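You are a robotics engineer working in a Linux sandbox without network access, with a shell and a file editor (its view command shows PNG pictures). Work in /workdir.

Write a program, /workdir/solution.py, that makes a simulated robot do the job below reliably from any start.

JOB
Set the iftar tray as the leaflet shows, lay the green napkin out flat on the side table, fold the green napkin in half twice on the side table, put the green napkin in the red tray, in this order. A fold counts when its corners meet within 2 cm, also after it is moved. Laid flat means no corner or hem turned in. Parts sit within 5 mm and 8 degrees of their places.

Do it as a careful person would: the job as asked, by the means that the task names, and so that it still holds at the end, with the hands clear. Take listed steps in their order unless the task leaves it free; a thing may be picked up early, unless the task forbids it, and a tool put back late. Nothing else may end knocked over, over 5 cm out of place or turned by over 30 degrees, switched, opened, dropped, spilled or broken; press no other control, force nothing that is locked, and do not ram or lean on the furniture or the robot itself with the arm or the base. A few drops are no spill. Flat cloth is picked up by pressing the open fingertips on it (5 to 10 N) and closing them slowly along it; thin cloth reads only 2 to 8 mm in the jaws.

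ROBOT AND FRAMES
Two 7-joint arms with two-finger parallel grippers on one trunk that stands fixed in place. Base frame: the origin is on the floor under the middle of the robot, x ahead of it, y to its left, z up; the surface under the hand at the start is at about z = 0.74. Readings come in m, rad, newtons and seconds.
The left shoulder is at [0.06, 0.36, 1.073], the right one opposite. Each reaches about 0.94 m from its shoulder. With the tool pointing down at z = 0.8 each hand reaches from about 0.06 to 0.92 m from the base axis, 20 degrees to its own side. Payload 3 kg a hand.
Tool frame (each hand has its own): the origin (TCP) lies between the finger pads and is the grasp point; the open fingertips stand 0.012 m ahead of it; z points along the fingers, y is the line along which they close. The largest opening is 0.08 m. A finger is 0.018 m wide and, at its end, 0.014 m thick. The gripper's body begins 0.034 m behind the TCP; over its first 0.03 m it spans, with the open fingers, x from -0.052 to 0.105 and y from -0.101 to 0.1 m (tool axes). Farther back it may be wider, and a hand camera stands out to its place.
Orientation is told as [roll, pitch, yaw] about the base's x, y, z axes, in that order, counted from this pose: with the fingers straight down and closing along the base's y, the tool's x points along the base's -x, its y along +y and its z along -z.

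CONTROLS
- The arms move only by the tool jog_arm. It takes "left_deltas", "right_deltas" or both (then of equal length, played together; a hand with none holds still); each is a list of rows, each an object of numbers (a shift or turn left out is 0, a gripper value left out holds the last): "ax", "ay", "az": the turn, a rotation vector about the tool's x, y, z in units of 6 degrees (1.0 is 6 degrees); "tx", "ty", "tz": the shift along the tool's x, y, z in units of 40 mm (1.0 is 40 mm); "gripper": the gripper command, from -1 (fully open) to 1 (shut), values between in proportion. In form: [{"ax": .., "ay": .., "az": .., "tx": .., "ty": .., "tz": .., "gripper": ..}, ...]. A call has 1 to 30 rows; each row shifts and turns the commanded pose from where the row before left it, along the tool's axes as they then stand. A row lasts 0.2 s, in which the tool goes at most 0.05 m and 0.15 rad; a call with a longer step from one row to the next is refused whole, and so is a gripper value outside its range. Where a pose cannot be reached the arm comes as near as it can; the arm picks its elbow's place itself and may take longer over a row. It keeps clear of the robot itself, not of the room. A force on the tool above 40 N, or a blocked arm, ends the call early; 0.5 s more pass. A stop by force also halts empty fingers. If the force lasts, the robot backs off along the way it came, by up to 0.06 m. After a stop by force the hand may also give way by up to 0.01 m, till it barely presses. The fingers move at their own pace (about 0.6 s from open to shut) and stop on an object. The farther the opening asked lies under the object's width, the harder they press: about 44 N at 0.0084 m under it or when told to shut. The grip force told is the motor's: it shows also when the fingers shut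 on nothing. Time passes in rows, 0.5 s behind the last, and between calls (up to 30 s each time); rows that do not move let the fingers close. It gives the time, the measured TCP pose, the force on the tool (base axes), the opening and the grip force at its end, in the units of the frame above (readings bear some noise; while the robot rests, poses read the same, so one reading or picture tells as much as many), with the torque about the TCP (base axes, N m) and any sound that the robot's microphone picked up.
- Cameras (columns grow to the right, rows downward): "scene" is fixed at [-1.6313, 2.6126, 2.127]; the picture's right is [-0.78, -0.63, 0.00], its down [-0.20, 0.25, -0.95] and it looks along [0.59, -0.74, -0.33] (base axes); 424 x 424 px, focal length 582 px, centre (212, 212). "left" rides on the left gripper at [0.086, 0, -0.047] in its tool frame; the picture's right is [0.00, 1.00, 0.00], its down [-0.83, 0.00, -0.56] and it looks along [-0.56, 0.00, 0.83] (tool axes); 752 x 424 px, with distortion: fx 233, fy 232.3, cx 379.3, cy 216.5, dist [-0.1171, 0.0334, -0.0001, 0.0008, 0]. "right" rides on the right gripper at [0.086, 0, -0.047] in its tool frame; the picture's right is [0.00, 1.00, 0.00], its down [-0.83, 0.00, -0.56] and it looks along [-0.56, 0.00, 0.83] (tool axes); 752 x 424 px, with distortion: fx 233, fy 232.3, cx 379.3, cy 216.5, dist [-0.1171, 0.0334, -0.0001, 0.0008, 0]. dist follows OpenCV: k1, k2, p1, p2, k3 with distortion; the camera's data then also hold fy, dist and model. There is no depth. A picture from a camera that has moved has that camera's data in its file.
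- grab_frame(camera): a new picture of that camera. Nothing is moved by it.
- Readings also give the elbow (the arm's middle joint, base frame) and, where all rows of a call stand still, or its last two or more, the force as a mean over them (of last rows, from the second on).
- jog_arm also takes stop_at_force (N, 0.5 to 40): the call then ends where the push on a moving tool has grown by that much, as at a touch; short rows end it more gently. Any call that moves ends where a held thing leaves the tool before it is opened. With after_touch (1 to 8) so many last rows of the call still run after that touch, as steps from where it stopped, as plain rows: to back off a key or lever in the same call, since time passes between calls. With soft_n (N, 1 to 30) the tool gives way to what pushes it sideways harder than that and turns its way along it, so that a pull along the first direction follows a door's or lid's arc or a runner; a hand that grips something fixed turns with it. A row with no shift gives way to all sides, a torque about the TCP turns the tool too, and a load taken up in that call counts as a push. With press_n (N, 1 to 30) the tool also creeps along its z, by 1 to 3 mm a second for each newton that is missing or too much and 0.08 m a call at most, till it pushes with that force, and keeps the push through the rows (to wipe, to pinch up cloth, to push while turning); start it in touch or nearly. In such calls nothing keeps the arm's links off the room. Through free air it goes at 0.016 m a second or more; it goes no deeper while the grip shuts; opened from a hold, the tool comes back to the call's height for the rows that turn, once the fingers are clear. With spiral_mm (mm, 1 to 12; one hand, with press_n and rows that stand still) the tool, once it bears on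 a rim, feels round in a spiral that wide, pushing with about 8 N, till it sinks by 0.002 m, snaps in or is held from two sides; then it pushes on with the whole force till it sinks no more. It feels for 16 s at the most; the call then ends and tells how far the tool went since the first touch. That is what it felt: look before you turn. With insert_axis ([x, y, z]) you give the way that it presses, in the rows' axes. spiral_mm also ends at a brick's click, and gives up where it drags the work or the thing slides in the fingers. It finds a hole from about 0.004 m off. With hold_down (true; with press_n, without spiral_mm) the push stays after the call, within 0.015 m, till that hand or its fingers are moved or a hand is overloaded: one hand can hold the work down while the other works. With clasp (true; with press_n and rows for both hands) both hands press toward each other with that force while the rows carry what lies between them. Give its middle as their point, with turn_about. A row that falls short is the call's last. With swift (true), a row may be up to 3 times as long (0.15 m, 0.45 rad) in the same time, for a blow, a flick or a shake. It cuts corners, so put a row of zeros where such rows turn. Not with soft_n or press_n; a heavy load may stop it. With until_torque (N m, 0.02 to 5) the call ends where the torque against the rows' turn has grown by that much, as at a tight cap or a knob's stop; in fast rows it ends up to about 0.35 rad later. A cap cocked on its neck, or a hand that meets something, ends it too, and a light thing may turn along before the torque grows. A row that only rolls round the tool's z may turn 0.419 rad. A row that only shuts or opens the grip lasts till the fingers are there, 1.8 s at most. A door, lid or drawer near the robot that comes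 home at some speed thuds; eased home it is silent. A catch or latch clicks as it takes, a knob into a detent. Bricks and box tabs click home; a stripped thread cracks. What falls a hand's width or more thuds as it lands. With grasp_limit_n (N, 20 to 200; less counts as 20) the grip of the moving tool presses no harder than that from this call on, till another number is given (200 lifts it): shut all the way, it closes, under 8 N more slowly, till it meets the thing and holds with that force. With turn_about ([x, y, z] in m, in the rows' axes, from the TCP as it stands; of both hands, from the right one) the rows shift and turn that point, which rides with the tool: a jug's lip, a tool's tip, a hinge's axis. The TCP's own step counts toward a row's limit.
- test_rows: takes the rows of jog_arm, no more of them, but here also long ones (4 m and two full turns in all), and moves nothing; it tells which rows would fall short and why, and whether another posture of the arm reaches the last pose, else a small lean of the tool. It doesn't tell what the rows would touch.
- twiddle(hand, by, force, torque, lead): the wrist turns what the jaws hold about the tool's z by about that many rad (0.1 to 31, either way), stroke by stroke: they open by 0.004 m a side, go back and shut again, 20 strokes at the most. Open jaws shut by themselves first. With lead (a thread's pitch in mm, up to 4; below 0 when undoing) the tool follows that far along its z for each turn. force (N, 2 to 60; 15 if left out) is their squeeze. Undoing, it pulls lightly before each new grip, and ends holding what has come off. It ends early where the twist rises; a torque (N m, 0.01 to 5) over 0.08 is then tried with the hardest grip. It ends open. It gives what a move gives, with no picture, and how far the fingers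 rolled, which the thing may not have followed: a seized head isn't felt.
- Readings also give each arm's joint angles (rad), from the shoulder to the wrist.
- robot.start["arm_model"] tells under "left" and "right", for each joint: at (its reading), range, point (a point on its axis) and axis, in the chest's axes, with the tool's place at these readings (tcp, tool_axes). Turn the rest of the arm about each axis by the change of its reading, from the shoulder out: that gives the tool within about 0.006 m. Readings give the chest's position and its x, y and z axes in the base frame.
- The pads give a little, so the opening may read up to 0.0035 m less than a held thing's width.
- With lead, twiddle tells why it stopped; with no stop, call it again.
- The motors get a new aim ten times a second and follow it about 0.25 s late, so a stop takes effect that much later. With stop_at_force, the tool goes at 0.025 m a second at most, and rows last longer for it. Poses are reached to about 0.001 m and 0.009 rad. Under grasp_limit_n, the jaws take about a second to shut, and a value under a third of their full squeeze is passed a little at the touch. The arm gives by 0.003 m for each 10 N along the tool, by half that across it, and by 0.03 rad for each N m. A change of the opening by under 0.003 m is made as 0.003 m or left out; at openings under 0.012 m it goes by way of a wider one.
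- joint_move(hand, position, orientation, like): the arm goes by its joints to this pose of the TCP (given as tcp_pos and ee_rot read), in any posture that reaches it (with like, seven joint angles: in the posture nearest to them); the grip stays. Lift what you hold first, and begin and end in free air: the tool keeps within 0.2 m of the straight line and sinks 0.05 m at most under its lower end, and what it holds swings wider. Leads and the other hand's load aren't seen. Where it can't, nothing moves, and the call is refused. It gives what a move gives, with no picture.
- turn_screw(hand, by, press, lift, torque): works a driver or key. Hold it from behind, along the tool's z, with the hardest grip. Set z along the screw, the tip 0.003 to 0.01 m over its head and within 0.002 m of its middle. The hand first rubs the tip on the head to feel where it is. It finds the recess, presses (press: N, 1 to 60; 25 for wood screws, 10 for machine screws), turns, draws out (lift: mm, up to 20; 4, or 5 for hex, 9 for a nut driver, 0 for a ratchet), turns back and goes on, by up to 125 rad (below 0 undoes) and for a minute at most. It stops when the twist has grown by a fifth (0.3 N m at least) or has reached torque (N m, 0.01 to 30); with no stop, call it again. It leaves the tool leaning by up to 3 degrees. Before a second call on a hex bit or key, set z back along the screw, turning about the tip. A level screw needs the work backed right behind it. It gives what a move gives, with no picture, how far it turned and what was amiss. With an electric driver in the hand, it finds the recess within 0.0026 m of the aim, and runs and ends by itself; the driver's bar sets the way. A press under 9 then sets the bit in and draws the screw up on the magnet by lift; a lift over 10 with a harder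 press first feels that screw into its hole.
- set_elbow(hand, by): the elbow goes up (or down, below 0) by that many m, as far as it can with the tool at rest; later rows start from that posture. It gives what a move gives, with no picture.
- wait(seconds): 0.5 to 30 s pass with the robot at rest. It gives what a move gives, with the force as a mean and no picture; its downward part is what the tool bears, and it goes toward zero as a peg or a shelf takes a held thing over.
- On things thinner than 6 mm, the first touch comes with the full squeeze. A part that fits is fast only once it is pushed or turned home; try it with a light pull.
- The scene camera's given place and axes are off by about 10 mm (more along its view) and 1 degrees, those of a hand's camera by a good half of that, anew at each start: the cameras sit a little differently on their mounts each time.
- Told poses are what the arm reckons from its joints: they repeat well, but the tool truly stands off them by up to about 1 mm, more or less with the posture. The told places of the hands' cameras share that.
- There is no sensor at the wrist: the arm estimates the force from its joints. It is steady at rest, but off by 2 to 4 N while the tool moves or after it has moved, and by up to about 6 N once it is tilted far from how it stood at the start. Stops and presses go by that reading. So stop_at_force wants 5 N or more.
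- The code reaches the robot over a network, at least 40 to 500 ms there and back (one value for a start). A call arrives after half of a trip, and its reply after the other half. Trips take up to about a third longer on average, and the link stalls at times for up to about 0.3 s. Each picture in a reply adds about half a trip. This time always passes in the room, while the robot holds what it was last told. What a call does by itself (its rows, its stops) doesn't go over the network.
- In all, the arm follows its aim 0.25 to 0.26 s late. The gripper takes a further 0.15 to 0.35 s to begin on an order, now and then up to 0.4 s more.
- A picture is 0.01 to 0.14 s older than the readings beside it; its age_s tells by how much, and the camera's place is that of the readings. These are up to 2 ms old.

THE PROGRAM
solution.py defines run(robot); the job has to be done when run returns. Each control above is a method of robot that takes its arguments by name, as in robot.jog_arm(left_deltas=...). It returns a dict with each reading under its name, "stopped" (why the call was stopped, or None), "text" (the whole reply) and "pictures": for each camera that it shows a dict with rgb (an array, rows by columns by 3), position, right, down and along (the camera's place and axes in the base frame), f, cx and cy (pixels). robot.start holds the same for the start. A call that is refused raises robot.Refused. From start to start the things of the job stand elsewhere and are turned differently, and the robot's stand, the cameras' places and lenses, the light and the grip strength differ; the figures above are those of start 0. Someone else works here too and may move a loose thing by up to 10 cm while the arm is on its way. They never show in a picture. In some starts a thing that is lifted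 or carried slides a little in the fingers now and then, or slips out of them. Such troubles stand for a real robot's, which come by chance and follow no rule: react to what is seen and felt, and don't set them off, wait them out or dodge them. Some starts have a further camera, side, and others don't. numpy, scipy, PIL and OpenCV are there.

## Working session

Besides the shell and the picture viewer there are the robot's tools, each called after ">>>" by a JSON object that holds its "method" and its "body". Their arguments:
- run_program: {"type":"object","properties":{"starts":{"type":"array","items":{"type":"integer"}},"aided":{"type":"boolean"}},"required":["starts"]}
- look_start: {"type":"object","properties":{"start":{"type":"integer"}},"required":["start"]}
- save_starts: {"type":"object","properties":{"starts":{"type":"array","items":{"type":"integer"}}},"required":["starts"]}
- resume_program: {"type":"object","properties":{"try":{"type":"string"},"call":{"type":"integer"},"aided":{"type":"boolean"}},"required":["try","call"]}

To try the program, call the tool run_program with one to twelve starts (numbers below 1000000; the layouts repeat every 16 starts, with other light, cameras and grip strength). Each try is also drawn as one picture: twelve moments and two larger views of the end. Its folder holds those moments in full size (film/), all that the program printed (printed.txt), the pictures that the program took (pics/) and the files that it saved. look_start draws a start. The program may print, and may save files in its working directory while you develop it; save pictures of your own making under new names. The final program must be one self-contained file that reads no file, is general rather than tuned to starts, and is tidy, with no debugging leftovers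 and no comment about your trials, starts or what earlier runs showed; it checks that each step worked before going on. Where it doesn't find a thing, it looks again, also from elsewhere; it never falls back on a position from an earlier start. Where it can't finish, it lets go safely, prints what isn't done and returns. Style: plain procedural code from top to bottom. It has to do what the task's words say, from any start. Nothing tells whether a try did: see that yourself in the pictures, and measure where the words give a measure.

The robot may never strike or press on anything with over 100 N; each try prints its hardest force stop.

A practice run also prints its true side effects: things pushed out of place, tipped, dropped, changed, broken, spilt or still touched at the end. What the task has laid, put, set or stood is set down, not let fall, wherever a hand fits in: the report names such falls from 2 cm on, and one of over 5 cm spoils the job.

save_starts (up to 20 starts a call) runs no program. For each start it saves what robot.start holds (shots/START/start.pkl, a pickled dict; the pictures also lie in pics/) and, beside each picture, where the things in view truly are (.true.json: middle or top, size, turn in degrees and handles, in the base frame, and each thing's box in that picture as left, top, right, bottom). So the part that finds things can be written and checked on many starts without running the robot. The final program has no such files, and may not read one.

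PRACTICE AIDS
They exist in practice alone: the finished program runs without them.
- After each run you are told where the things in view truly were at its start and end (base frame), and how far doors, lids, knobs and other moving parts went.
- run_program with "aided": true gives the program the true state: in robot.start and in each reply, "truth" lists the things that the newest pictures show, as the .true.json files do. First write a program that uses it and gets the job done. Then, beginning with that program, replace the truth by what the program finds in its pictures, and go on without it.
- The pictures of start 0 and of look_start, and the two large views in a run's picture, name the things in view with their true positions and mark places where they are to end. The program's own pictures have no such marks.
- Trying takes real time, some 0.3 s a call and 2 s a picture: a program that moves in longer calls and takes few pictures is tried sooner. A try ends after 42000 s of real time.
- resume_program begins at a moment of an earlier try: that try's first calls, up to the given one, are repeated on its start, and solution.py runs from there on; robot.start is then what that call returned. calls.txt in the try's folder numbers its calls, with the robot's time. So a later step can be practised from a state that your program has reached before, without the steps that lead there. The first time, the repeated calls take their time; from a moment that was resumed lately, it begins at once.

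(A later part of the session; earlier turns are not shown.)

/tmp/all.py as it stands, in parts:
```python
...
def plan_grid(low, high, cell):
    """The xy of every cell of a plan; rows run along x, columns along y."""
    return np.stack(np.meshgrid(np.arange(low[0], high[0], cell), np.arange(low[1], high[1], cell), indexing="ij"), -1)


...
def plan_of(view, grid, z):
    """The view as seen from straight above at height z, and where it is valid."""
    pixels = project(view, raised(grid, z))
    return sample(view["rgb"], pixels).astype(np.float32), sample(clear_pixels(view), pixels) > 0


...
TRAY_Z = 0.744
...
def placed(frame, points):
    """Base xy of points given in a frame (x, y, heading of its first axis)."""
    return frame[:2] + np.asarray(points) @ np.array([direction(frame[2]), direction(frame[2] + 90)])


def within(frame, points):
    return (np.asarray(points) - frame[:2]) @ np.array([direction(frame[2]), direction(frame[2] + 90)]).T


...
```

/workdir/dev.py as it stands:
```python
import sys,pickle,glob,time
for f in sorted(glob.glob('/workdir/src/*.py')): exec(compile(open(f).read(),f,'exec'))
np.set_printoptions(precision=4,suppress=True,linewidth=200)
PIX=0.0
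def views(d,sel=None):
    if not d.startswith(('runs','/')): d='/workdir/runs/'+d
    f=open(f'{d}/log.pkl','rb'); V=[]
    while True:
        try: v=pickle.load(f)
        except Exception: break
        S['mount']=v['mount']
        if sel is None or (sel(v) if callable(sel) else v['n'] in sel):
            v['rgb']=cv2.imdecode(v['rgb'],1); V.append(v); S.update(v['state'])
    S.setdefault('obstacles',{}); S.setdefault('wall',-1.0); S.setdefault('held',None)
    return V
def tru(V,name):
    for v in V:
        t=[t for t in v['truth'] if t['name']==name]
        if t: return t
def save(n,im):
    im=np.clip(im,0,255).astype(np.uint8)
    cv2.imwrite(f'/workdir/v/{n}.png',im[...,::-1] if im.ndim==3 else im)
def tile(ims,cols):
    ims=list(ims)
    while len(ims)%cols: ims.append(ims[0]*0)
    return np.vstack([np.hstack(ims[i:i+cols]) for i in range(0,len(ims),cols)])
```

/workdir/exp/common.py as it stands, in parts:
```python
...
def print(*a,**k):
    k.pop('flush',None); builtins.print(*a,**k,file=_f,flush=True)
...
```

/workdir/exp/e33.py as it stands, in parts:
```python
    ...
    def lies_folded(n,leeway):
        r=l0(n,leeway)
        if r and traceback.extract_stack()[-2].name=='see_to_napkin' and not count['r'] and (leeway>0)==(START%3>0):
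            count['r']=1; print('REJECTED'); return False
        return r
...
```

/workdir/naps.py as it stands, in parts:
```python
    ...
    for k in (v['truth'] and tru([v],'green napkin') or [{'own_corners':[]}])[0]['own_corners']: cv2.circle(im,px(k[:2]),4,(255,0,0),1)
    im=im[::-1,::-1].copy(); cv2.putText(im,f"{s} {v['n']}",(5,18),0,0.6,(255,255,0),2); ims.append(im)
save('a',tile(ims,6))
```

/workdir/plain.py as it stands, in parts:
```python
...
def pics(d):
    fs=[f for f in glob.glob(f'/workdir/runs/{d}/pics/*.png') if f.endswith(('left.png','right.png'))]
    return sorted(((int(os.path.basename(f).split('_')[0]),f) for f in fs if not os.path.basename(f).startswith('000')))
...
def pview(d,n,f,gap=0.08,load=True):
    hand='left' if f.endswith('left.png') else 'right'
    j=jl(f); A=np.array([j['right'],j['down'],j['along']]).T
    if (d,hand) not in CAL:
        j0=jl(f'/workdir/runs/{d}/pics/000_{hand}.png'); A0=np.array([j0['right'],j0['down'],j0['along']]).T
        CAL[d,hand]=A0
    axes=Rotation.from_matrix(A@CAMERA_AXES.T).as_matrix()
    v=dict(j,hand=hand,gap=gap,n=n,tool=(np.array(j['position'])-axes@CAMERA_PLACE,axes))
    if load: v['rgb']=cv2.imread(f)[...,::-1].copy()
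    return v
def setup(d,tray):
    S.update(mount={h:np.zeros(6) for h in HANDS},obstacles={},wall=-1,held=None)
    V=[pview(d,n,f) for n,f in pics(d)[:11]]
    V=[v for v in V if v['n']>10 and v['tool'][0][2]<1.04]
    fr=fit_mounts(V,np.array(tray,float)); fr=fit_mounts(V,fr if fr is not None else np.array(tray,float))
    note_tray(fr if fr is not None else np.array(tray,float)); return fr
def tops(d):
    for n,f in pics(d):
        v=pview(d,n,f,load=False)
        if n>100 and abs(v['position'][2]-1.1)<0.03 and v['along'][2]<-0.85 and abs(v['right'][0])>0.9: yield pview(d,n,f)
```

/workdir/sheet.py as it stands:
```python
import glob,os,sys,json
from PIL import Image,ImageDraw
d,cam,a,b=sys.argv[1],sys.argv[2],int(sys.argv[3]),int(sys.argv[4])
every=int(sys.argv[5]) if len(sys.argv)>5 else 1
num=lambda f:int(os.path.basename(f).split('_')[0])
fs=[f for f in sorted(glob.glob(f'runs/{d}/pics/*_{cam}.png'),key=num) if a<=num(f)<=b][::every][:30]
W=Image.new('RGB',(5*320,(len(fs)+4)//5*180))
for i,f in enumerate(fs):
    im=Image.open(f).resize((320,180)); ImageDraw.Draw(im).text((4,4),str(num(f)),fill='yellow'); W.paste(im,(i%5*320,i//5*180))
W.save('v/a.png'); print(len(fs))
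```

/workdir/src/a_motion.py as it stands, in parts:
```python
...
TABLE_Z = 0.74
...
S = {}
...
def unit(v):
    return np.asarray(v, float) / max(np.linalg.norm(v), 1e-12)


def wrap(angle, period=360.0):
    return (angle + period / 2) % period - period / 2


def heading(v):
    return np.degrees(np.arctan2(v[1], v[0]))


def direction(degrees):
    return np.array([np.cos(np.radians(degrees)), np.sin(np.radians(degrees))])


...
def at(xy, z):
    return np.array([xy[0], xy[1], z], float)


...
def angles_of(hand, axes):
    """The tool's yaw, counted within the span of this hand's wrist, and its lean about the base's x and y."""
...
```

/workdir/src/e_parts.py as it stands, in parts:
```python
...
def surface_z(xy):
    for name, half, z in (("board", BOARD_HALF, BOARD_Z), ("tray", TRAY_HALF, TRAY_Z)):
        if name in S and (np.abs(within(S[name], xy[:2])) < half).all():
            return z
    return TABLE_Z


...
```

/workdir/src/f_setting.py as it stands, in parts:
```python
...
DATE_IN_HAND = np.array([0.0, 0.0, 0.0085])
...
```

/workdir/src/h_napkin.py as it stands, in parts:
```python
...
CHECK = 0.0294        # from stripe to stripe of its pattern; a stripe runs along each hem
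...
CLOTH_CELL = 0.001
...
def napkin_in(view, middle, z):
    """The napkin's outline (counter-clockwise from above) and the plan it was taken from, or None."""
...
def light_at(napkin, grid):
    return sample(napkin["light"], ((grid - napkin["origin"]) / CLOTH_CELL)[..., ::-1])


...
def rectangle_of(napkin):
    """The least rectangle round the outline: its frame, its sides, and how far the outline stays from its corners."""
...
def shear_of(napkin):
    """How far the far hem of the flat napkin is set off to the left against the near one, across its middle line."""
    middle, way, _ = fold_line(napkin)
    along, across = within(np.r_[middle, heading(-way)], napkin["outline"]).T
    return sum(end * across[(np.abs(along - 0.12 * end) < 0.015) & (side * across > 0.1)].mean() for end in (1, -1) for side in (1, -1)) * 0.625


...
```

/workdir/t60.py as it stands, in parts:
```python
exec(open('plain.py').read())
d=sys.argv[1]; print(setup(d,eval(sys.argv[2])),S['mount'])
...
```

View /workdir/v/a.png

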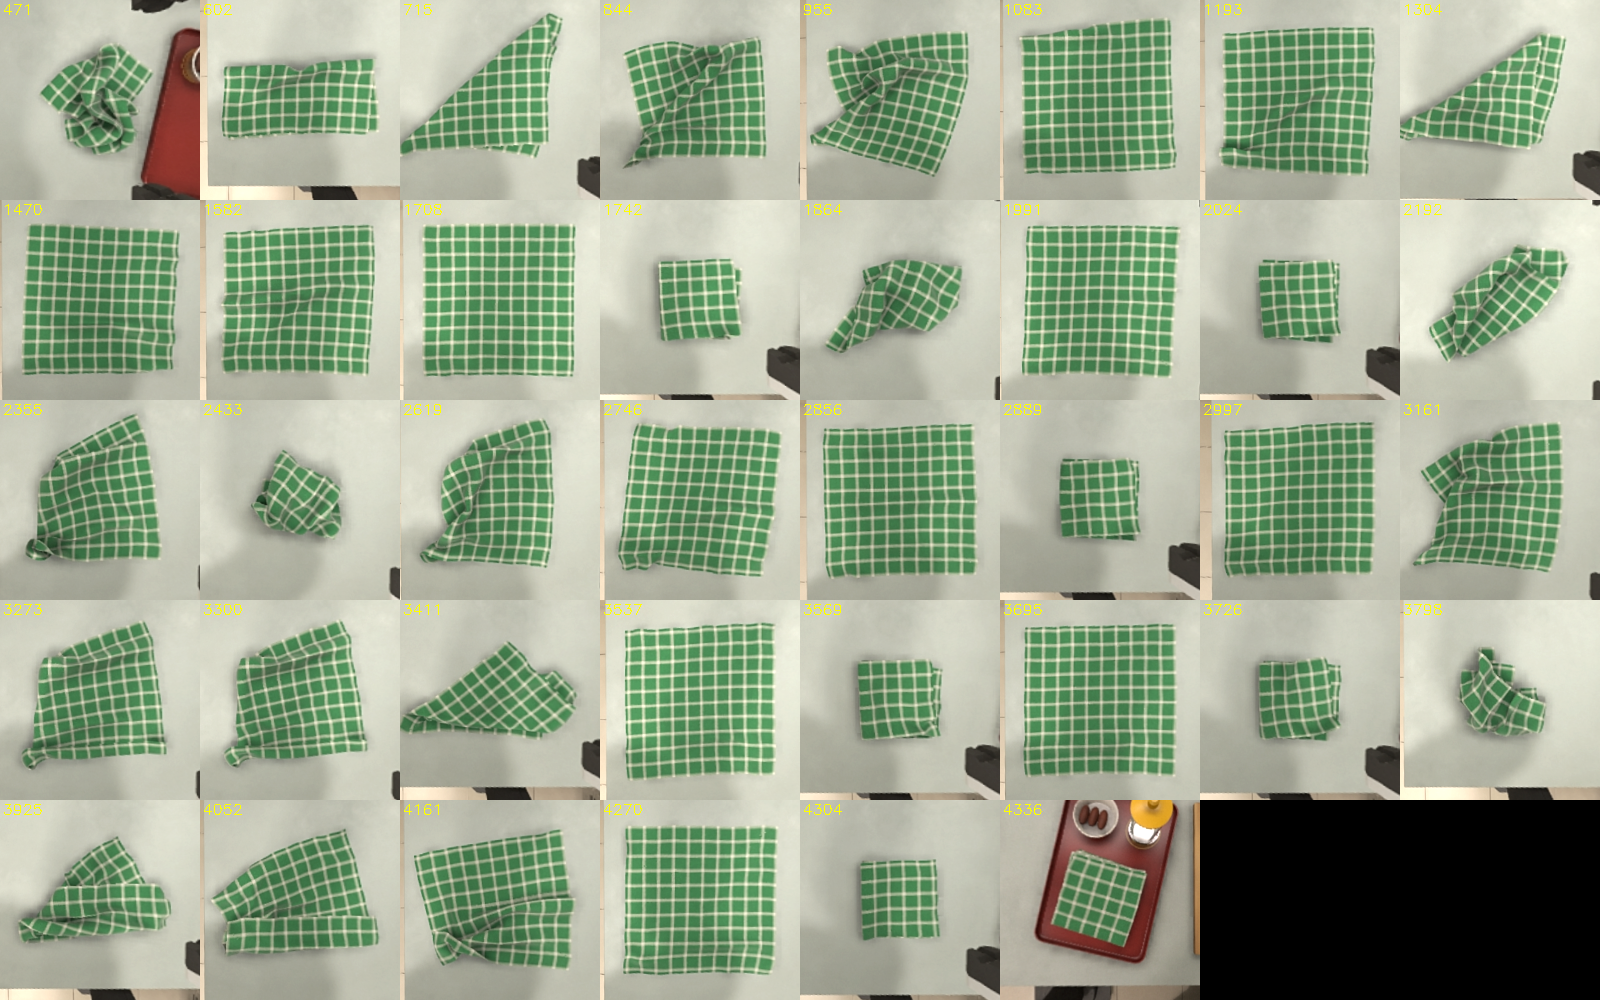

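```bash
cd /workdir && cat > t61.py <<'E'
exec(open('plain.py').read())
T={101:(.45,-.042,-88),102:(.49,-.126,171),103:(.411,-.118,91),104:(.537,-.228,118),105:(.464,.047,-85),106:(.423,-.036,-91),107:(.449,-.175,-76),108:(.42,-.087,-101),109:(.542,-.252,-103),110:(.447,-.119,80),111:(.434,-.162,-91),112:(.552,-.247,-87)}
ims=[]
for s,t in T.items():
    d=f'118_start{s}'; setup(d,t); last=None
    for v in tops(d):
        xy=np.array(v['position'][:2]); nap=napkin_in(v,xy,surface_z(xy)+.002)
        if not nap: continue
        c=nap['middle']; _,sides,miss=rectangle_of(nap)
        if sides.min()>.29 and nap['area']>.94*.09: last=shear_of(nap)
        if sides.min()>.14 and sides.max()<.18 and nap['area']>.02 and (s==103 or surface_z(c)==TABLE_Z):
            print(s,v['n'],'tray' if surface_z(c)>TABLE_Z else 'table',c.round(2),sides*1000//1,np.sort(miss)*1000//1,'shear',round(last*1000))
            g=plan_grid(c-.1,c+.1,.0007); rgb,_=plan_of(v,g,surface_z(c)+.004); im=np.ascontiguousarray(np.clip(rgb*1.2,0,255).astype(np.uint8)[::-1,::-1])[:285,:285].copy()
            cv2.putText(im,f"{s} {v['n']}",(2,14),0,.5,(255,0,0),1); ims.append(im)
save('a',tile(ims,6))
E
python t61.py 2>/dev/null
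```

```text
101 1025 table [0.48 0.19] [160. 156.] [6. 6. 7. 7.] shear -3
102 508 table [0.47 0.17] [158. 157.] [6. 7. 7. 9.] shear -5
103 825 table [0.51 0.14] [157. 156.] [3. 5. 5. 6.] shear -1
103 851 tray [ 0.46 -0.1 ] [157. 147.] [ 2.  3.  7. 10.] shear -1
104 601 table [0.51 0.09] [157. 153.] [ 2.  6.  9. 12.] shear -7
105 728 table [0.44 0.29] [161. 158.] [ 4. 10. 12. 12.] shear -10
106 500 table [0.48 0.2 ] [164. 154.] [ 6.  9. 10. 11.] shear -10
107 772 table [0.51 0.13] [162. 156.] [ 5.  8. 10. 11.] shear -9
108 440 table [0.48 0.18] [159. 155.] [ 5.  7.  8. 10.] shear -6
109 1742 table [0.51 0.09] [162. 159.] [ 3.  5.  9. 19.] shear -1
109 2024 table [0.5  0.09] [165. 163.] [ 9. 14. 14. 18.] shear -12
109 2889 table [0.5  0.09] [161. 160.] [ 6.  9. 10. 15.] shear -3
109 3569 table [0.5  0.09] [166. 154.] [ 4.  6.  8. 17.] shear -10
109 3726 table [0.5  0.09] [163. 163.] [ 8. 12. 14. 27.] shear -8
109 4304 table [0.51 0.09] [156. 154.] [ 2.  2.  4. 12.] shear -12
110 1699 table [0.51 0.14] [159. 149.] [ 4.  4.  7. 11.] shear -1
111 622 table [0.5  0.14] [157. 155.] [ 2.  2.  3. 14.] shear -8
112 663 table [0.51 0.09] [162. 160.] [ 5.  7.  9. 11.] shear -8
112 1183 table [0.51 0.09] [157. 155.] [2. 2. 4. 4.] shear -4
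```

View /workdir/v/a.png

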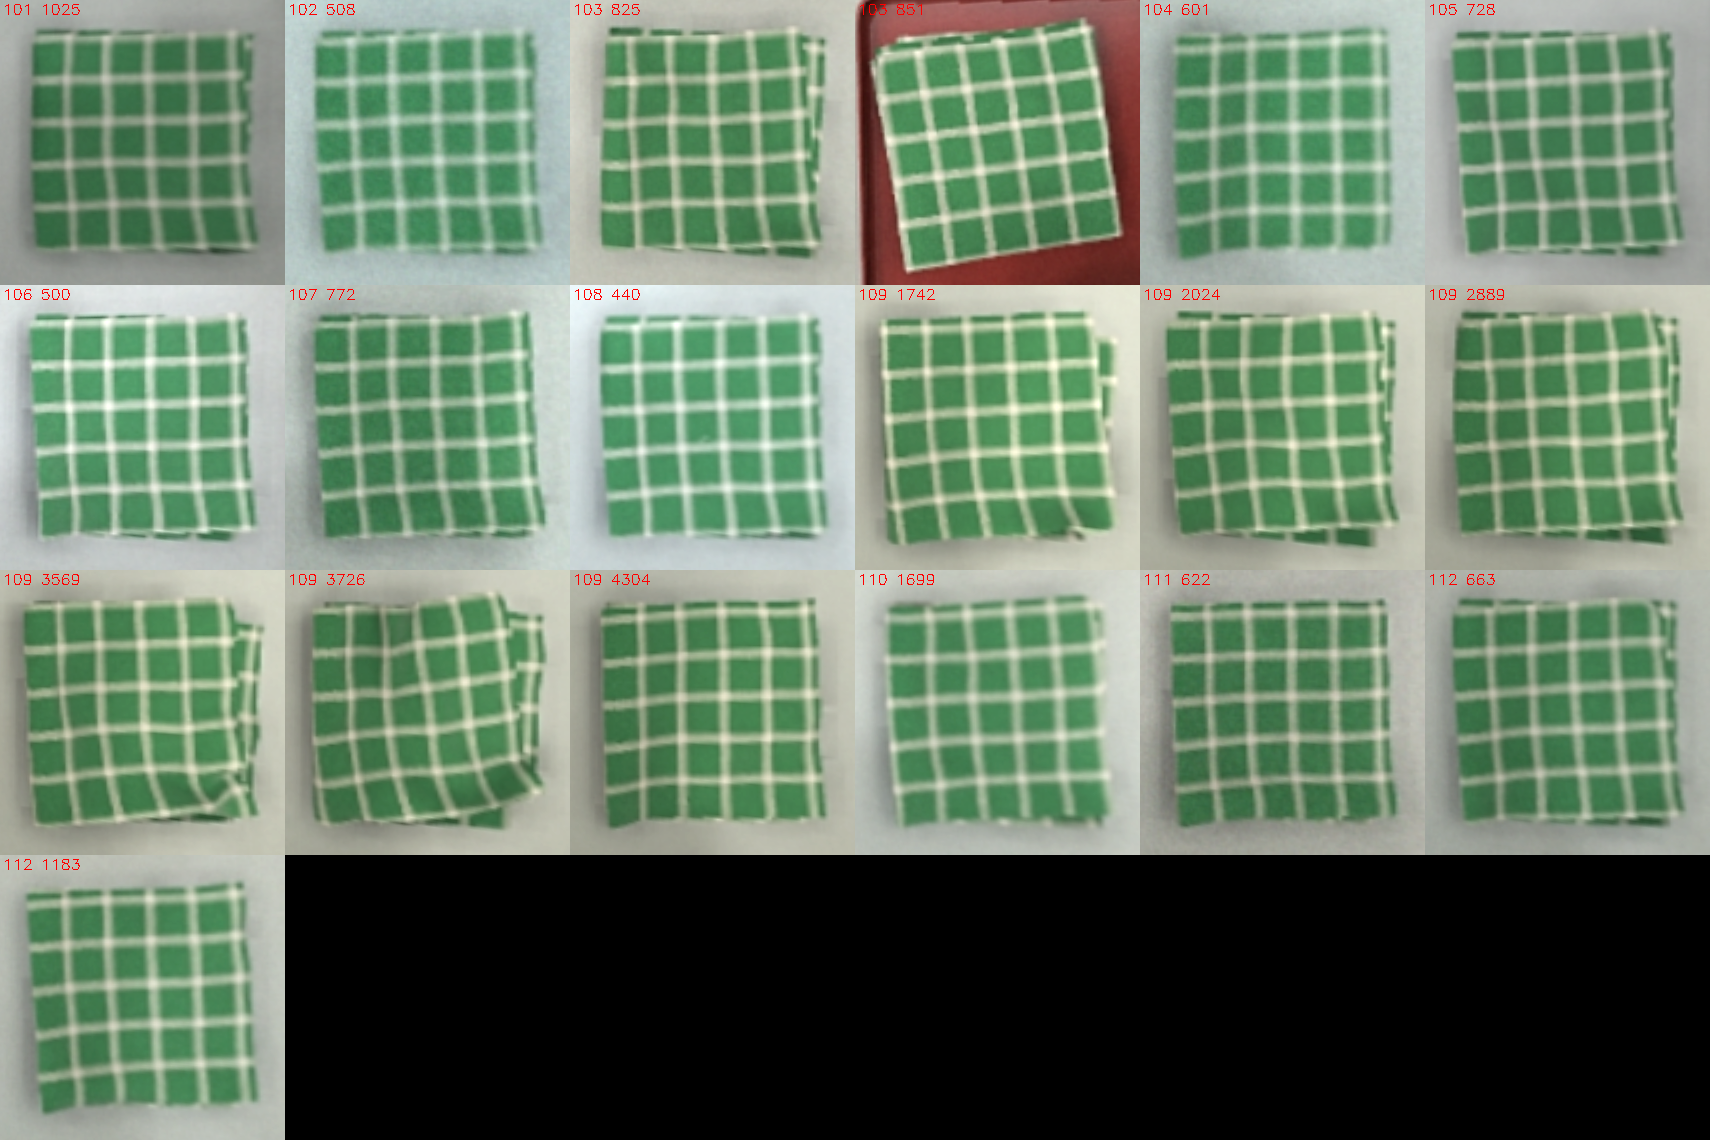

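```bash
cd /workdir && cat > t62.py <<'E'
exec(open('dev.py').read())
def jut(nap,corner_way):
    # how far the outline lies beyond the top layer's hem stripes at the hem corner
    frame,sides,_=rectangle_of(nap)
    ways=sorted((direction(frame[2]+m) for m in (0,90,180,270)),key=lambda w:-w@corner_way)[:2]
    ways=sorted(ways,key=lambda w:np.cross(np.r_[corner_way,0],np.r_[w,0])[2])
    out=[]
    for way,aside in (ways,ways[::-1]):
        base=frame[:2]+0.042*aside
        local=within(np.r_[base,heading(way)],nap['outline'])
        edge=local[np.abs(local[:,1])<0.015,0].max()
        strip=plan_grid([-0.03,-0.012],[-0.03+3*CHECK,0.012],CLOTH_CELL)
        light=light_at(nap,placed(np.r_[base,heading(way)],strip)).mean(1)
        phase=np.angle((light-light.mean())@np.exp(2j*np.pi*strip[:,0,0]/CHECK))*CHECK/(2*np.pi)
        out.append((edge-phase-0.005+0.009)%CHECK-0.009)
    return np.array(out)
def spreadof(C): 
    D=np.linalg.norm(C[:,None]-C[None],axis=2)*1000
    return round(D.max()),round(max(D[i,(i+1)%4] for i in range(4)))
for d in sorted(glob.glob('runs/11[0-4]_start*')):
    try: V=views(d,lambda v:v['tag'].endswith('see_napkin'))
    except Exception: continue
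    line=''
    for v in V:
        t=[t for t in v['truth'] if t['name']=='green napkin']
        if not t: continue
        C=np.array(t[0]['own_corners']); S['mount']=v['mount']; c=np.array(t[0]['centre'][:2])
        if spreadof(C)[0]>60: 
            if line: print(d[5:],line); line=''
            continue
        nap=napkin_in(v,c,surface_z(c)+.002)
        if not nap: continue
        _,sides,miss=rectangle_of(nap); tray=surface_z(c)==TRAY_Z
        line+=f" | {'tray' if tray else 'table'} true {spreadof(C)} ok {int(lies_folded(nap,0 if tray else .006))} sides {(sides*1000).round()} jut {(jut(nap,unit(C.mean(0)[:2]-c))*1000).round()}"
    if line: print(d[5:],line)
E
python t62.py 2>&1 | sed 's/\. / /g; s/\.\]/]/g'; grep -i "date" runs/113_start61/log.txt | cut -c1-220 | head -20
```

```text
110_start64  | table true (10, 10) ok 1 sides [158 157] jut [2 3] | tray true (16, 16) ok 1 sides [155 151] jut [11 -6]
110_start66  | table true (39, 39) ok 0 sides [166 165] jut [ 3 20]
110_start67  | table true (9, 9) ok 1 sides [161 156] jut [ 6 -6] | tray true (15, 12) ok 1 sides [153 150] jut [-0 -6]
110_start69  | table true (7, 7) ok 1 sides [157 153] jut [4 3] | tray true (13, 13) ok 1 sides [154 151] jut [ 5 -6]
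110_start70  | table true (8, 7) ok 1 sides [157 153] jut [ 5 -5] | tray true (11, 7) ok 1 sides [149 147] jut [-6 -6]
110_start72  | table true (13, 13) ok 1 sides [163 159] jut [ 7 -6] | tray true (11, 11) ok 1 sides [153 151] jut [ 1 -7]
110_start73  | table true (16, 16) ok 1 sides [157 150] jut [1 4] | tray true (12, 12) ok 1 sides [156 152] jut [5 4]
110_start74  | table true (8, 8) ok 1 sides [160 158] jut [ 6 -7] | tray true (10, 7) ok 1 sides [151 150] jut [-6 -6]
110_start75  | table true (31, 31) ok 0 sides [168 155] jut [7 3]
110_start75  | table true (15, 15) ok 1 sides [160 153] jut [-6 -7] | tray true (22, 19) ok 0 sides [158 158] jut [ 6 10]
110_start76  | table true (9, 9) ok 1 sides [161 158] jut [ 7 -6] | tray true (11, 7) ok 1 sides [152 151] jut [-5 -6]
113_start51  | table true (13, 13) ok 1 sides [156 149] jut [-6  3] | tray true (9, 8) ok 1 sides [154 152] jut [3 8]
113_start55  | table true (12, 12) ok 1 sides [160 155] jut [ 9 -6] | tray true (15, 14) ok 1 sides [153 149] jut [ 1 -6]
113_start61  | table true (9, 9) ok 1 sides [155 154] jut [ 6 -6] | tray true (10, 8) ok 1 sides [152 150] jut [-5 -5]
113_start65  | table true (8, 8) ok 1 sides [160 157] jut [ 6 -5] | tray true (8, 8) ok 1 sides [152 152] jut [-5 -5]
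113_start66  | table true (21, 21) ok 1 sides [163 151] jut [-6  4] | tray true (26, 25) ok 0 sides [159 159] jut [11  4] | tray true (26, 25) ok 0 sides [163 153] jut [11 16] | tray true (26, 25) ok 0 sides [159 138] jut [10  0] | tray true (26, 25) ok 0 sides [155 114] jut [8 5] | tray true (26, 25) ok 0 sides [155 113] jut [8 3] | tray true (26, 25) ok 0 sides [157 113] jut [8 5]
113_start75  | table true (6, 6) ok 1 sides [159 156] jut [ 8 -7] | tray true (10, 8) ok 1 sides [152 151] jut [-1 -5]
113_start77  | table true (8, 8) ok 1 sides [159 156] jut [ 8 -6] | table true (8, 8) ok 1 sides [160 155] jut [ 7 -5] | tray true (10, 7) ok 1 sides [152 152] jut [-5 -5]
113_start78  | table true (15, 15) ok 1 sides [159 156] jut [11 -7] | tray true (10, 9) ok 1 sides [153 150] jut [-6 -6]
113_start79  | table true (17, 15) ok 1 sides [156 152] jut [-6  4] | tray true (15, 14) ok 1 sides [156 156] jut [9 6]
114_start64  | table true (8, 7) ok 1 sides [157 156] jut [ 6 -6]
114_start64  | table true (12, 10) ok 1 sides [158 156] jut [ 7 -6] | tray true (13, 12) ok 1 sides [152 148] jut [-2 -6]
114_start66  | table true (21, 21) ok 1 sides [161 159] jut [11 -6] | tray true (16, 16) ok 1 sides [153 146] jut [ 2 -7]
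114_start66  | table true (13, 13) ok 1 sides [156 154] jut [4 4] | tray true (13, 12) ok 1 sides [156 147] jut [11 -5]
114_start67  | table true (14, 14) ok 1 sides [164 155] jut [ 7 -7]
114_start67  | table true (30, 30) ok 0 sides [160 158] jut [8 4]
114_start67  | table true (17, 14) ok 1 sides [156 149] jut [-6  4] | tray true (8, 7) ok 1 sides [156 152] jut [4 7]
114_start69  | table true (18, 18) ok 1 sides [158 154] jut [1 5] | tray true (16, 16) ok 1 sides [158 153] jut [5 5]
114_start69  | table true (25, 25) ok 0 sides [164 152] jut [-6 -6]
114_start69  | table true (16, 16) ok 1 sides [155 155] jut [4 3] | tray true (19, 17) ok 0 sides [160 150] jut [14 -6]
114_start70  | table true (7, 7) ok 1 sides [156 156] jut [ 6 -7]
114_start70  | table true (6, 6) ok 1 sides [156 155] jut [ 6 -6] | tray true (9, 9) ok 1 sides [149 147] jut [-6 -6]
114_start71  | table true (21, 21) ok 0 sides [161 160] jut [-7  5]
114_start73  | table true (15, 15) ok 1 sides [160 143] jut [-7 -6]
114_start73  | table true (10, 10) ok 1 sides [156 153] jut [4 2] | tray true (13, 12) ok 1 sides [154 153] jut [6 0]
114_start74  | table true (10, 10) ok 1 sides [160 158] jut [ 5 -6]
114_start74  | table true (13, 13) ok 1 sides [157 154] jut [-7 -7] | tray true (32, 22) ok 0 sides [165 158] jut [10 15]
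114_start74  | table true (9, 9) ok 1 sides [156 154] jut [5 4] | tray true (15, 15) ok 1 sides [155 151] jut [10 -6]
114_start75  | table true (16, 15) ok 1 sides [158 149] jut [-5  4] | tray true (12, 10) ok 1 sides [155 154] jut [7 7]
114_start79  | table true (10, 8) ok 1 sides [159 158] jut [ 5 -6]
114_start79  | table true (14, 14) ok 1 sides [160 148] jut [-6  4] | tray true (14, 12) ok 1 sides [157 153] jut [5 6]
114_start84  | table true (22, 16) ok 0 sides [158 158] jut [-7  4]
114_start84  | table true (11, 11) ok 1 sides [162 157] jut [ 6 -6] | tray true (11, 8) ok 1 sides [152 150] jut [-1 -5]
114_start84  | table true (10, 10) ok 1 sides [155 155] jut [3 3] | tray true (13, 13) ok 1 sides [154 149] jut [ 9 -5]
survey cove 0.40 [ 0.655 -0.454  0.767] e[0 0 1] 1/0 | bowl 0.56 [ 0.496 -0.473  0.761] e[ 1  1 -1] 1/0 | coas 0.46 [ 0.548 -0.569  0.755] e[-1  0 -3] 4/0 | date 0.44 [ 0.396 -0.452  0.759] e[1 1 0] 0/0 y0 | date 0.44 [ 
   fit take 1 date 0.39 [ 0.457 -0.582  0.759] e[0 1 0] 0/0 y4
   fit take 2 date 0.42 [ 0.457 -0.582  0.759] e[0 1 0] 0/0 y-3
  [pic 36 right call 201 t 250.6 _go/set_tray/attempt/set_next_part/check_set/count_dates/close_views/look_at]
   fit dates_in_bowl 2 date 0.51 [ 0.644 -0.238  0.757] e[-1  1  0] 0/0 y-3
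   fit dates_in_bowl 2 date 0.20 [ 0.641 -0.253  0.757] e[ -4 -14   0] 0/0 y-2
   fit dates_in_bowl 2 date 0.20 [ 0.651 -0.221  0.757] e[ 6 18  0] 0/0 y13
   fit dates_in_bowl 2 date 0.20 [ 0.653 -0.222  0.757] e[ 8 17  0] 0/0 y2
   fit dates_in_bowl 2 date 0.20 [ 0.641 -0.253  0.757] e[ -4 -14   0] 0/0 y-2
   fit dates_in_bowl 2 date 0.17 [ 0.653 -0.216  0.757] e[ 8 23  0] 0/0 y11
  [pic 38 right call 214 t 270.1 _go/set_tray/attempt/set_next_part/check_set/roll_aside/count_dates/close_views/look_at]
   fit dates_in_bowl 2 date 0.51 [ 0.644 -0.242  0.757] e[0 0 0] 0/0 y-0
   fit dates_in_bowl 2 date 0.19 [ 0.649 -0.224  0.757] e[ 5 18  0] 0/0 y14
   fit dates_in_bowl 2 date 0.18 [ 0.648 -0.224  0.757] e[ 4 18  0] 0/0 y-5
   fit dates_in_bowl 2 date 0.15 [ 0.651 -0.221  0.757] e[ 7 21  0] 0/0 y11
TRUE cove [1.4 0.5] z0.846 t0 | bowl [-0.3  1.1] z0.756 t0 | coas [ 1.7 -0.5] z0.752 t0 | date [13.3  0.1] z0.757 t0 y-1 | glas [0.2 1.3] z0.792 t0
   fit take 1 date 0.42 [ 0.405 -0.59   0.759] e[0 1 0] 0/0 y-0
   fit take 2 date 0.42 [ 0.405 -0.59   0.759] e[0 1 0] 0/0 y-0
  [pic 42 right call 238 t 302.6 _go/set_tray/attempt/set_next_part/check_set/count_dates/close_views/look_at]
   fit dates_in_bowl 2 date 0.51 [ 0.643 -0.242  0.757] e[-1  0  0] 0/0 y-1
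```

```bash
cd /workdir && cat > t63.py <<'E'
exec(open('dev.py').read())
rows=[]
for d in sorted(glob.glob('runs/*_start*/log.pkl')):
    d=d[:-8]
    if int(d[5:8])<76: continue
    V=views(d,lambda v:'set_next_part' in v['tag'] and v['tag'].split('/')[-1] in('take','bring_to_seat','check_set'))
    pick=None;known=[]
    for i,v in enumerate(V):
        last=v['tag'].split('/')[-1]
        if last=='take': pick=v
        if last=='check_set' and pick is not None and 0.03<v['gap']<0.047:
            T={t['name']:t for t in v['truth']}
            if 'date bowl' not in T or 'red tray' not in T: continue
            b=np.array(T['date bowl']['centre']); yaw=v['state']['tray'][2]; row=at(direction(yaw),0)
            ds=[np.array(t['centre'])-b for t in v['truth'] if t['name']=='date' and np.linalg.norm(np.array(t['centre'])[:2]-b[:2])<.035]
            al=[x@row*1000 for x in ds]
            if len(al)!=len(known)+1: known=al; continue
            new=max(al,key=lambda a:min([abs(a-k) for k in known],default=0)); n=len(known); known=al
            P,A=v['tool']; rel=P+0.055*A[:,2]+A@DATE_IN_HAND
            pr=np.degrees(np.arcsin(A[2,0])); pp=np.degrees(np.arcsin(pick['tool'][1][2,0]))
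            fwd=np.sign(-A[:,0]@row)
            rows.append((d[5:],n,pp,pr,wrap(pr-pp,45),fwd,(rel-b)@row*1000,(rel[2]-.757)*1000,new,np.degrees(np.arcsin(A[2,1]))))
import pickle; pickle.dump(rows,open('dates.pkl','wb'))
print(len(rows))
for r in sorted(rows,key=lambda r:(r[1],round(r[4]*r[5]))): print(f"{r[0][:3]}/{r[0][9:]} n{r[1]} pick {r[2]:.0f} rel {r[3]:.0f} mis {r[4]*r[5]:.0f} f{r[5]:.0f} aim {r[6]:.0f} h {r[7]:.0f} roll {r[9]:.0f} moved {r[8]-r[6]:.1f}")
E
python t63.py > v/d.txt 2>&1; head -1 v/d.txt; tail -n +2 v/d.txt | paste - - | column -t -s$'\t' | head -90
```

```text
72bash: column: command not found
```

```bash
cd /workdir && tail -n +2 v/d.txt | sed 's/pick /p/; s/rel /r/; s/ roll / ro/; s/moved /=> /' | paste - - 
```

```text
110/65 n0 p24 r36 mis -12 f-1 aim 2 h 13 ro0 => 0.5	113/61 n0 p-20 r36 mis -11 f-1 aim 0 h 12 ro0 => 9.9
113/55 n0 p0 r-0 mis -1 f1 aim -2 h 9 ro0 => -0.3	109/51 n0 p-0 r0 mis 0 f1 aim -1 h 10 ro0 => 0.8
110/66 n0 p-0 r-0 mis 0 f1 aim -1 h 9 ro0 => 1.7	110/67 n0 p0 r0 mis 0 f1 aim -1 h 10 ro0 => -0.4
110/69 n0 p24 r24 mis 0 f-1 aim -1 h 12 ro0 => 2.0	110/71 n0 p-0 r0 mis 0 f1 aim -0 h 9 ro0 => -1.7
110/72 n0 p-0 r-0 mis -0 f1 aim -1 h 9 ro0 => -0.3	113/51 n0 p0 r0 mis 0 f1 aim -0 h 10 ro-0 => -2.1
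113/66 n0 p0 r-0 mis -0 f1 aim 0 h 8 ro-0 => -0.0	113/71 n0 p0 r-0 mis -0 f1 aim 1 h 10 ro0 => -1.5
113/78 n0 p0 r-0 mis -0 f1 aim 0 h 8 ro0 => -1.2	110/64 n0 p-20 r24 mis 1 f-1 aim -1 h 12 ro-0 => 0.8
110/70 n0 p-14 r30 mis 1 f-1 aim -2 h 12 ro-0 => 0.7	110/74 n0 p-8 r36 mis 1 f-1 aim 0 h 11 ro0 => 0.9
110/75 n0 p-14 r30 mis 1 f-1 aim 0 h 12 ro0 => 0.8	110/76 n0 p-8 r36 mis 1 f-1 aim -1 h 11 ro0 => 4.6
113/57 n0 p-8 r36 mis 1 f-1 aim 0 h 12 ro0 => -0.4	113/75 n0 p-8 r36 mis 1 f-1 aim 0 h 12 ro0 => -0.4
113/77 n0 p-20 r24 mis 1 f-1 aim 0 h 12 ro0 => -0.5	113/84 n0 p-8 r36 mis 1 f-1 aim 1 h 11 ro0 => -1.1
113/65 n0 p-8 r30 mis 7 f-1 aim 1 h 11 ro0 => -1.2	113/79 n0 p0 r36 mis 9 f-1 aim 2 h 10 ro0 => -1.7
110/73 n0 p-8 r24 mis 13 f-1 aim 1 h 12 ro0 => -3.3	110/66 n1 p0 r-8 mis -8 f1 aim 19 h 18 ro-0 => 2.0
110/71 n1 p-16 r-16 mis -0 f1 aim 19 h 21 ro7 => -1.7	110/72 n1 p-16 r-16 mis -0 f1 aim 19 h 17 ro0 => -0.6
113/61 n1 p24 r24 mis 0 f-1 aim -2 h 12 ro0 => -21.1	113/71 n1 p-16 r-16 mis 0 f1 aim 19 h 21 ro6 => -0.7
109/51 n1 p28 r-16 mis 1 f1 aim 18 h 19 ro-0 => 3.1	110/64 n1 p-14 r30 mis 1 f-1 aim 18 h 20 ro0 => 1.1
110/67 n1 p28 r-16 mis 1 f1 aim 20 h 18 ro0 => -1.5	110/69 n1 p-14 r30 mis 1 f-1 aim 19 h 20 ro-0 => 2.1
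110/73 n1 p-14 r30 mis 1 f-1 aim 21 h 19 ro0 => -0.6	110/74 n1 p-14 r30 mis 1 f-1 aim 19 h 19 ro0 => 4.3
110/76 n1 p-14 r30 mis 1 f-1 aim 22 h 21 ro-0 => 2.3	113/51 n1 p28 r-16 mis 1 f1 aim 18 h 18 ro-0 => 1.3
113/55 n1 p28 r-16 mis 1 f1 aim 17 h 21 ro7 => -0.1	113/57 n1 p-14 r30 mis 1 f-1 aim 19 h 18 ro0 => 1.0
113/66 n1 p28 r-16 mis 1 f1 aim 19 h 18 ro0 => 0.5	113/77 n1 p-14 r30 mis 1 f-1 aim 20 h 21 ro0 => -0.8
113/79 n1 p-14 r30 mis 1 f-1 aim 19 h 20 ro0 => 0.7	113/84 n1 p-14 r30 mis 1 f-1 aim 21 h 20 ro-0 => 1.2
113/65 n1 p-14 r30 mis 2 f-1 aim 21 h 21 ro0 => -1.4	110/70 n1 p38 r30 mis 8 f-1 aim 17 h 19 ro-0 => 0.1
113/78 n1 p-16 r-8 mis 8 f1 aim 17 h 17 ro0 => -1.2	110/75 n1 p-6 r30 mis 9 f-1 aim 21 h 21 ro0 => 3.0
113/75 n1 p-6 r30 mis 9 f-1 aim 20 h 19 ro0 => -1.5	113/61 n2 p-20 r36 mis -11 f-1 aim -2 h 14 ro-0 => -3.2
110/66 n2 p8 r0 mis -8 f1 aim -20 h 17 ro0 => 3.0	110/74 n2 p24 r24 mis -1 f-1 aim -18 h 20 ro0 => 0.3
109/51 n2 p0 r-0 mis -0 f1 aim -19 h 18 ro0 => 0.2	110/70 n2 p24 r24 mis 0 f-1 aim -20 h 21 ro0 => 0.5
110/71 n2 p0 r0 mis -0 f1 aim -20 h 20 ro7 => -2.0	110/72 n2 p0 r0 mis 0 f1 aim -20 h 17 ro0 => -0.4
113/51 n2 p0 r0 mis 0 f1 aim -21 h 18 ro-0 => -0.8	113/66 n2 p-0 r-0 mis 0 f1 aim -19 h 17 ro0 => 0.1
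113/71 n2 p-0 r0 mis 0 f1 aim -19 h 21 ro7 => -1.4	113/75 n2 p24 r24 mis 0 f-1 aim -18 h 20 ro0 => -0.9
113/78 n2 p0 r-0 mis -0 f1 aim -21 h 17 ro-0 => -0.9	113/79 n2 p24 r24 mis -0 f-1 aim -19 h 21 ro-0 => 0.1
113/84 n2 p24 r24 mis 0 f-1 aim -18 h 21 ro0 => -1.1	110/73 n2 p-20 r24 mis 1 f-1 aim -20 h 21 ro0 => -0.4
110/75 n2 p-20 r24 mis 1 f-1 aim -18 h 21 ro0 => -0.7	110/76 n2 p-20 r24 mis 1 f-1 aim -19 h 21 ro-0 => 2.3
113/65 n2 p-20 r24 mis 1 f-1 aim -17 h 20 ro0 => -0.9	113/77 n2 p-20 r24 mis 1 f-1 aim -19 h 20 ro0 => -2.8
110/69 n2 p32 r24 mis 8 f-1 aim -19 h 20 ro-0 => -0.8	110/64 n2 p-12 r24 mis 9 f-1 aim -19 h 20 ro0 => -0.5
110/67 n2 p36 r-0 mis 9 f1 aim -20 h 18 ro0 => -2.1	113/55 n2 p36 r0 mis 9 f1 aim -21 h 21 ro7 => 1.1
```

```bash
cd /workdir; python - <<'E'
exec(open('plain.py').read())
for d,a,b in (('118_start105',200,420),):
    C=[l.split() for l in open(f'runs/{d}/calls.txt') if l[0].isdigit()]
    G=[(int(c[0]),c[1]) for c in C if c[3]=='grab_frame']
    for (n,f),(c,t) in zip(pics(d),G):
        if a<n<b or (n>b and n<700 and 0):
            v=pview(d,n,f,load=False); print(n,c,t,v['hand'],v['tool'][0].round(3),angles_of(v['hand'],v['tool'][1]).round())
E
awk '$1>285 && $1<470 {printf "%s:%s:%s ", $1,$2,substr($4,1,4)}' runs/118_start105/calls.txt
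```

```text
201 176 205.0 right [ 0.313 -0.148  0.82 ] [ 15. -15.  -4.]
211 185 217.5 right [0.52  0.112 0.814] [ 75.  -4. -16.]
219 192 224.3 right [0.504 0.116 0.823] [ 75.  -4. -16.]
223 196 227.9 right [0.557 0.113 0.88 ] [ 93. -30.  -2.]
228 200 234.2 right [ 0.483 -0.172  0.815] [72.  8. -2.]
237 209 246.4 right [0.557 0.108 0.822] [ 95. -24.  -2.]
245 216 253.7 right [0.555 0.129 0.826] [ 95. -24.  -2.]
249 220 255.8 right [0.557 0.113 0.868] [ 93. -30.  -2.]
254 224 265.3 right [ 0.3   -0.125  0.815] [174.   2.  14.]
264 233 281.1 right [0.557 0.088 0.829] [ 95. -30.  -3.]
272 240 290.2 right [0.557 0.115 0.831] [ 95. -30.  -2.]
276 244 292.1 right [0.557 0.112 0.868] [ 93. -30.  -2.]
282 249 305.4 right [ 0.322 -0.347  0.796] [-39.  24.  30.]
299 265 329.0 right [ 0.446 -0.216  0.811] [127. -30. -23.]
303 269 333.6 right [ 0.474 -0.239  0.87 ] [ 65. -27.  13.]
308 273 341.4 right [ 0.456 -0.262  0.813] [ 36.  12. -16.]
317 282 359.2 right [0.556 0.128 0.831] [ 94. -24.  -2.]
325 289 368.3 right [0.553 0.15  0.834] [ 95. -24.  -2.]
329 293 370.4 right [0.557 0.112 0.868] [ 93. -30.  -2.]
338 301 383.0 left [0.454 0.293 1.029] [-90.  18.  -0.]
343 306 394.1 right [0.498 0.268 0.803] [179.   0.   0.]
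358 320 420.9 left [0.56  0.381 1.2  ] [-110.  -94.   34.]
361 323 425.1 left [0.596 0.172 1.166] [-170. -150.   55.]
365 326 427.8 left [0.526 0.16  1.164] [-110. -150.   55.]
368 329 430.4 left [0.481 0.214 1.165] [ -49. -151.   54.]
371 332 432.8 left [0.503 0.277 1.165] [   9. -150.   56.]
385 345 456.4 right [0.612 0.015 1.119] [125.  53.  38.]
388 348 458.2 right [0.602 0.008 1.119] [121.  56.  34.]
391 351 460.0 right [0.591 0.002 1.12 ] [118.  57.  30.]
394 354 461.9 right [ 0.58  -0.003  1.119] [115.  59.  27.]
397 357 463.7 right [ 0.568 -0.008  1.12 ] [111.  61.  23.]
400 360 465.5 right [ 0.556 -0.012  1.119] [107.  62.  19.]
403 363 467.3 right [ 0.545 -0.015  1.119] [104.  63.  15.]
406 366 469.4 right [ 0.532 -0.018  1.119] [100.  64.  11.]
409 369 471.2 right [ 0.52  -0.018  1.119] [96. 65.  7.]
412 372 473.0 right [ 0.507 -0.02   1.12 ] [93. 65.  3.]
415 375 474.8 right [ 0.494 -0.019  1.119] [90. 65. -1.]
418 378 476.6 right [ 0.482 -0.019  1.119] [86. 65. -5.]
286:366.7:jog_ 287:366.8:test 288:368.2:jog_ 289:368.3:grab 290:368.4:test 291:368.5:test 292:370.3:jog_ 293:370.4:grab 294:371.7:test 295:371.8:test 296:373.0:jog_ 297:375.2:join 298:380.0:join 299:380.1:test 300:382.9:jog_ 301:383.0:grab 302:383.5:test 303:387.0:jog_ 304:387.3:test 305:394.0:jog_ 306:394.1:grab 307:394.3:test 308:395.9:jog_ 309:404.2:jog_ 310:404.3:test 311:405.7:jog_ 312:405.8:test 313:411.2:jog_ 314:411.3:test 315:414.1:jog_ 316:414.2:test 317:418.8:jog_ 318:418.8:test 319:420.8:jog_ 320:420.9:grab 321:421.1:test 322:425.1:jog_ 323:425.1:grab 324:425.3:test 325:427.7:jog_ 326:427.8:grab 327:427.9:test 328:430.3:jog_ 329:430.4:grab 330:430.6:test 331:432.8:jog_ 332:432.8:grab 333:433.1:test 334:435.7:jog_ 335:437.5:jog_ 336:437.6:test 337:443.4:jog_ 338:444.8:jog_ 339:444.9:test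 340:445.9:jog_ 341:447.8:join 342:447.9:test 343:454.5:jog_ 344:456.3:jog_ 345:456.4:grab 346:456.5:test 347:458.1:jog_ 348:458.2:grab 349:458.3:test 350:459.9:jog_ 351:460.0:grab 352:460.2:test 353:461.8:jog_ 354:461.9:grab 355:462.0:test 356:463.6:jog_ 357:463.7:grab 358:463.8:test 359:465.4:jog_ 360:465.5:grab 361:465.6:test 362:467.2:jog_ 363:467.3:grab 364:467.5:test 365:469.1:jog_ 366:469.4:grab 367:469.5:test 368:471.1:jog_ 369:471.2:grab 370:471.3:test 371:472.9:jog_ 372:473.0:grab 373:473.1:test 374:474.8:jog_ 375:474.8:grab 376:475.0:test 377:476.6:jog_ 378:476.6:grab 379:476.8:test 380:478.4:jog_ 381:478.5:grab 382:478.6:test 383:480.2:jog_ 384:480.3:grab 385:480.4:test 386:482.0:jog_ 387:482.1:grab 388:494.5:test 389:499.1:jog_ 390:499.2:test 391:501.1:jog_ 392:501.2:test 393:502.8:jog_ 394:504.6:jog_ 395:504.9:test 396:510.2:jog_ 397:510.4:test 398:516.0:jog_ 399:517.7:jog_ 400:517.8:test 401:520.6:jog_ 402:525.0:join 403:525.1:test 404:527.5:jog_ 405:527.6:grab 406:530.2:join 407:530.3:test 408:537.3:jog_ 409:537.4:grab 410:537.7:test 411:542.1:jog_ 412:542.2:grab 413:542.3:test 414:543.9:jog_ 415:552.9:jog_ 416:553.0:test 417:554.6:jog_ 418:554.7:test 419:561.3:jog_ 420:562.1:jog_ 421:563.1:jog_ 422:563.2:test 423:565.6:jog_ 424:565.6:test 425:565.8:test 426:566.5:jog_ 427:566.7:test 428:570.9:jog_ 429:571.0:test 430:572.1:jog_ 431:572.2:test 432:573.2:jog_ 433:573.3:test 434:575.1:jog_ 435:575.4:test 436:576.2:jog_ 437:577.8:jog_ 438:577.9:test 439:577.9:test 440:578.0:test 441:578.1:test 442:579.0:set_ 443:579.1:test 444:580.3:jog_ 445:581.7:jog_ 446:581.8:test 447:583.0:jog_ 448:583.1:test 449:583.2:test 450:583.3:test 451:583.4:test 452:583.5:test 453:583.6:test 454:585.5:jog_ 455:585.6:test 456:585.7:test 457:585.8:test 458:585.9:test 459:586.8:set_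 460:586.9:test 461:592.4:join 462:592.5:test 463:594.3:jog_ 464:594.4:test 465:597.5:jog_ 466:597.6:grab 467:598.1:test 468:600.9:jog_ 469:601.1:test 
```

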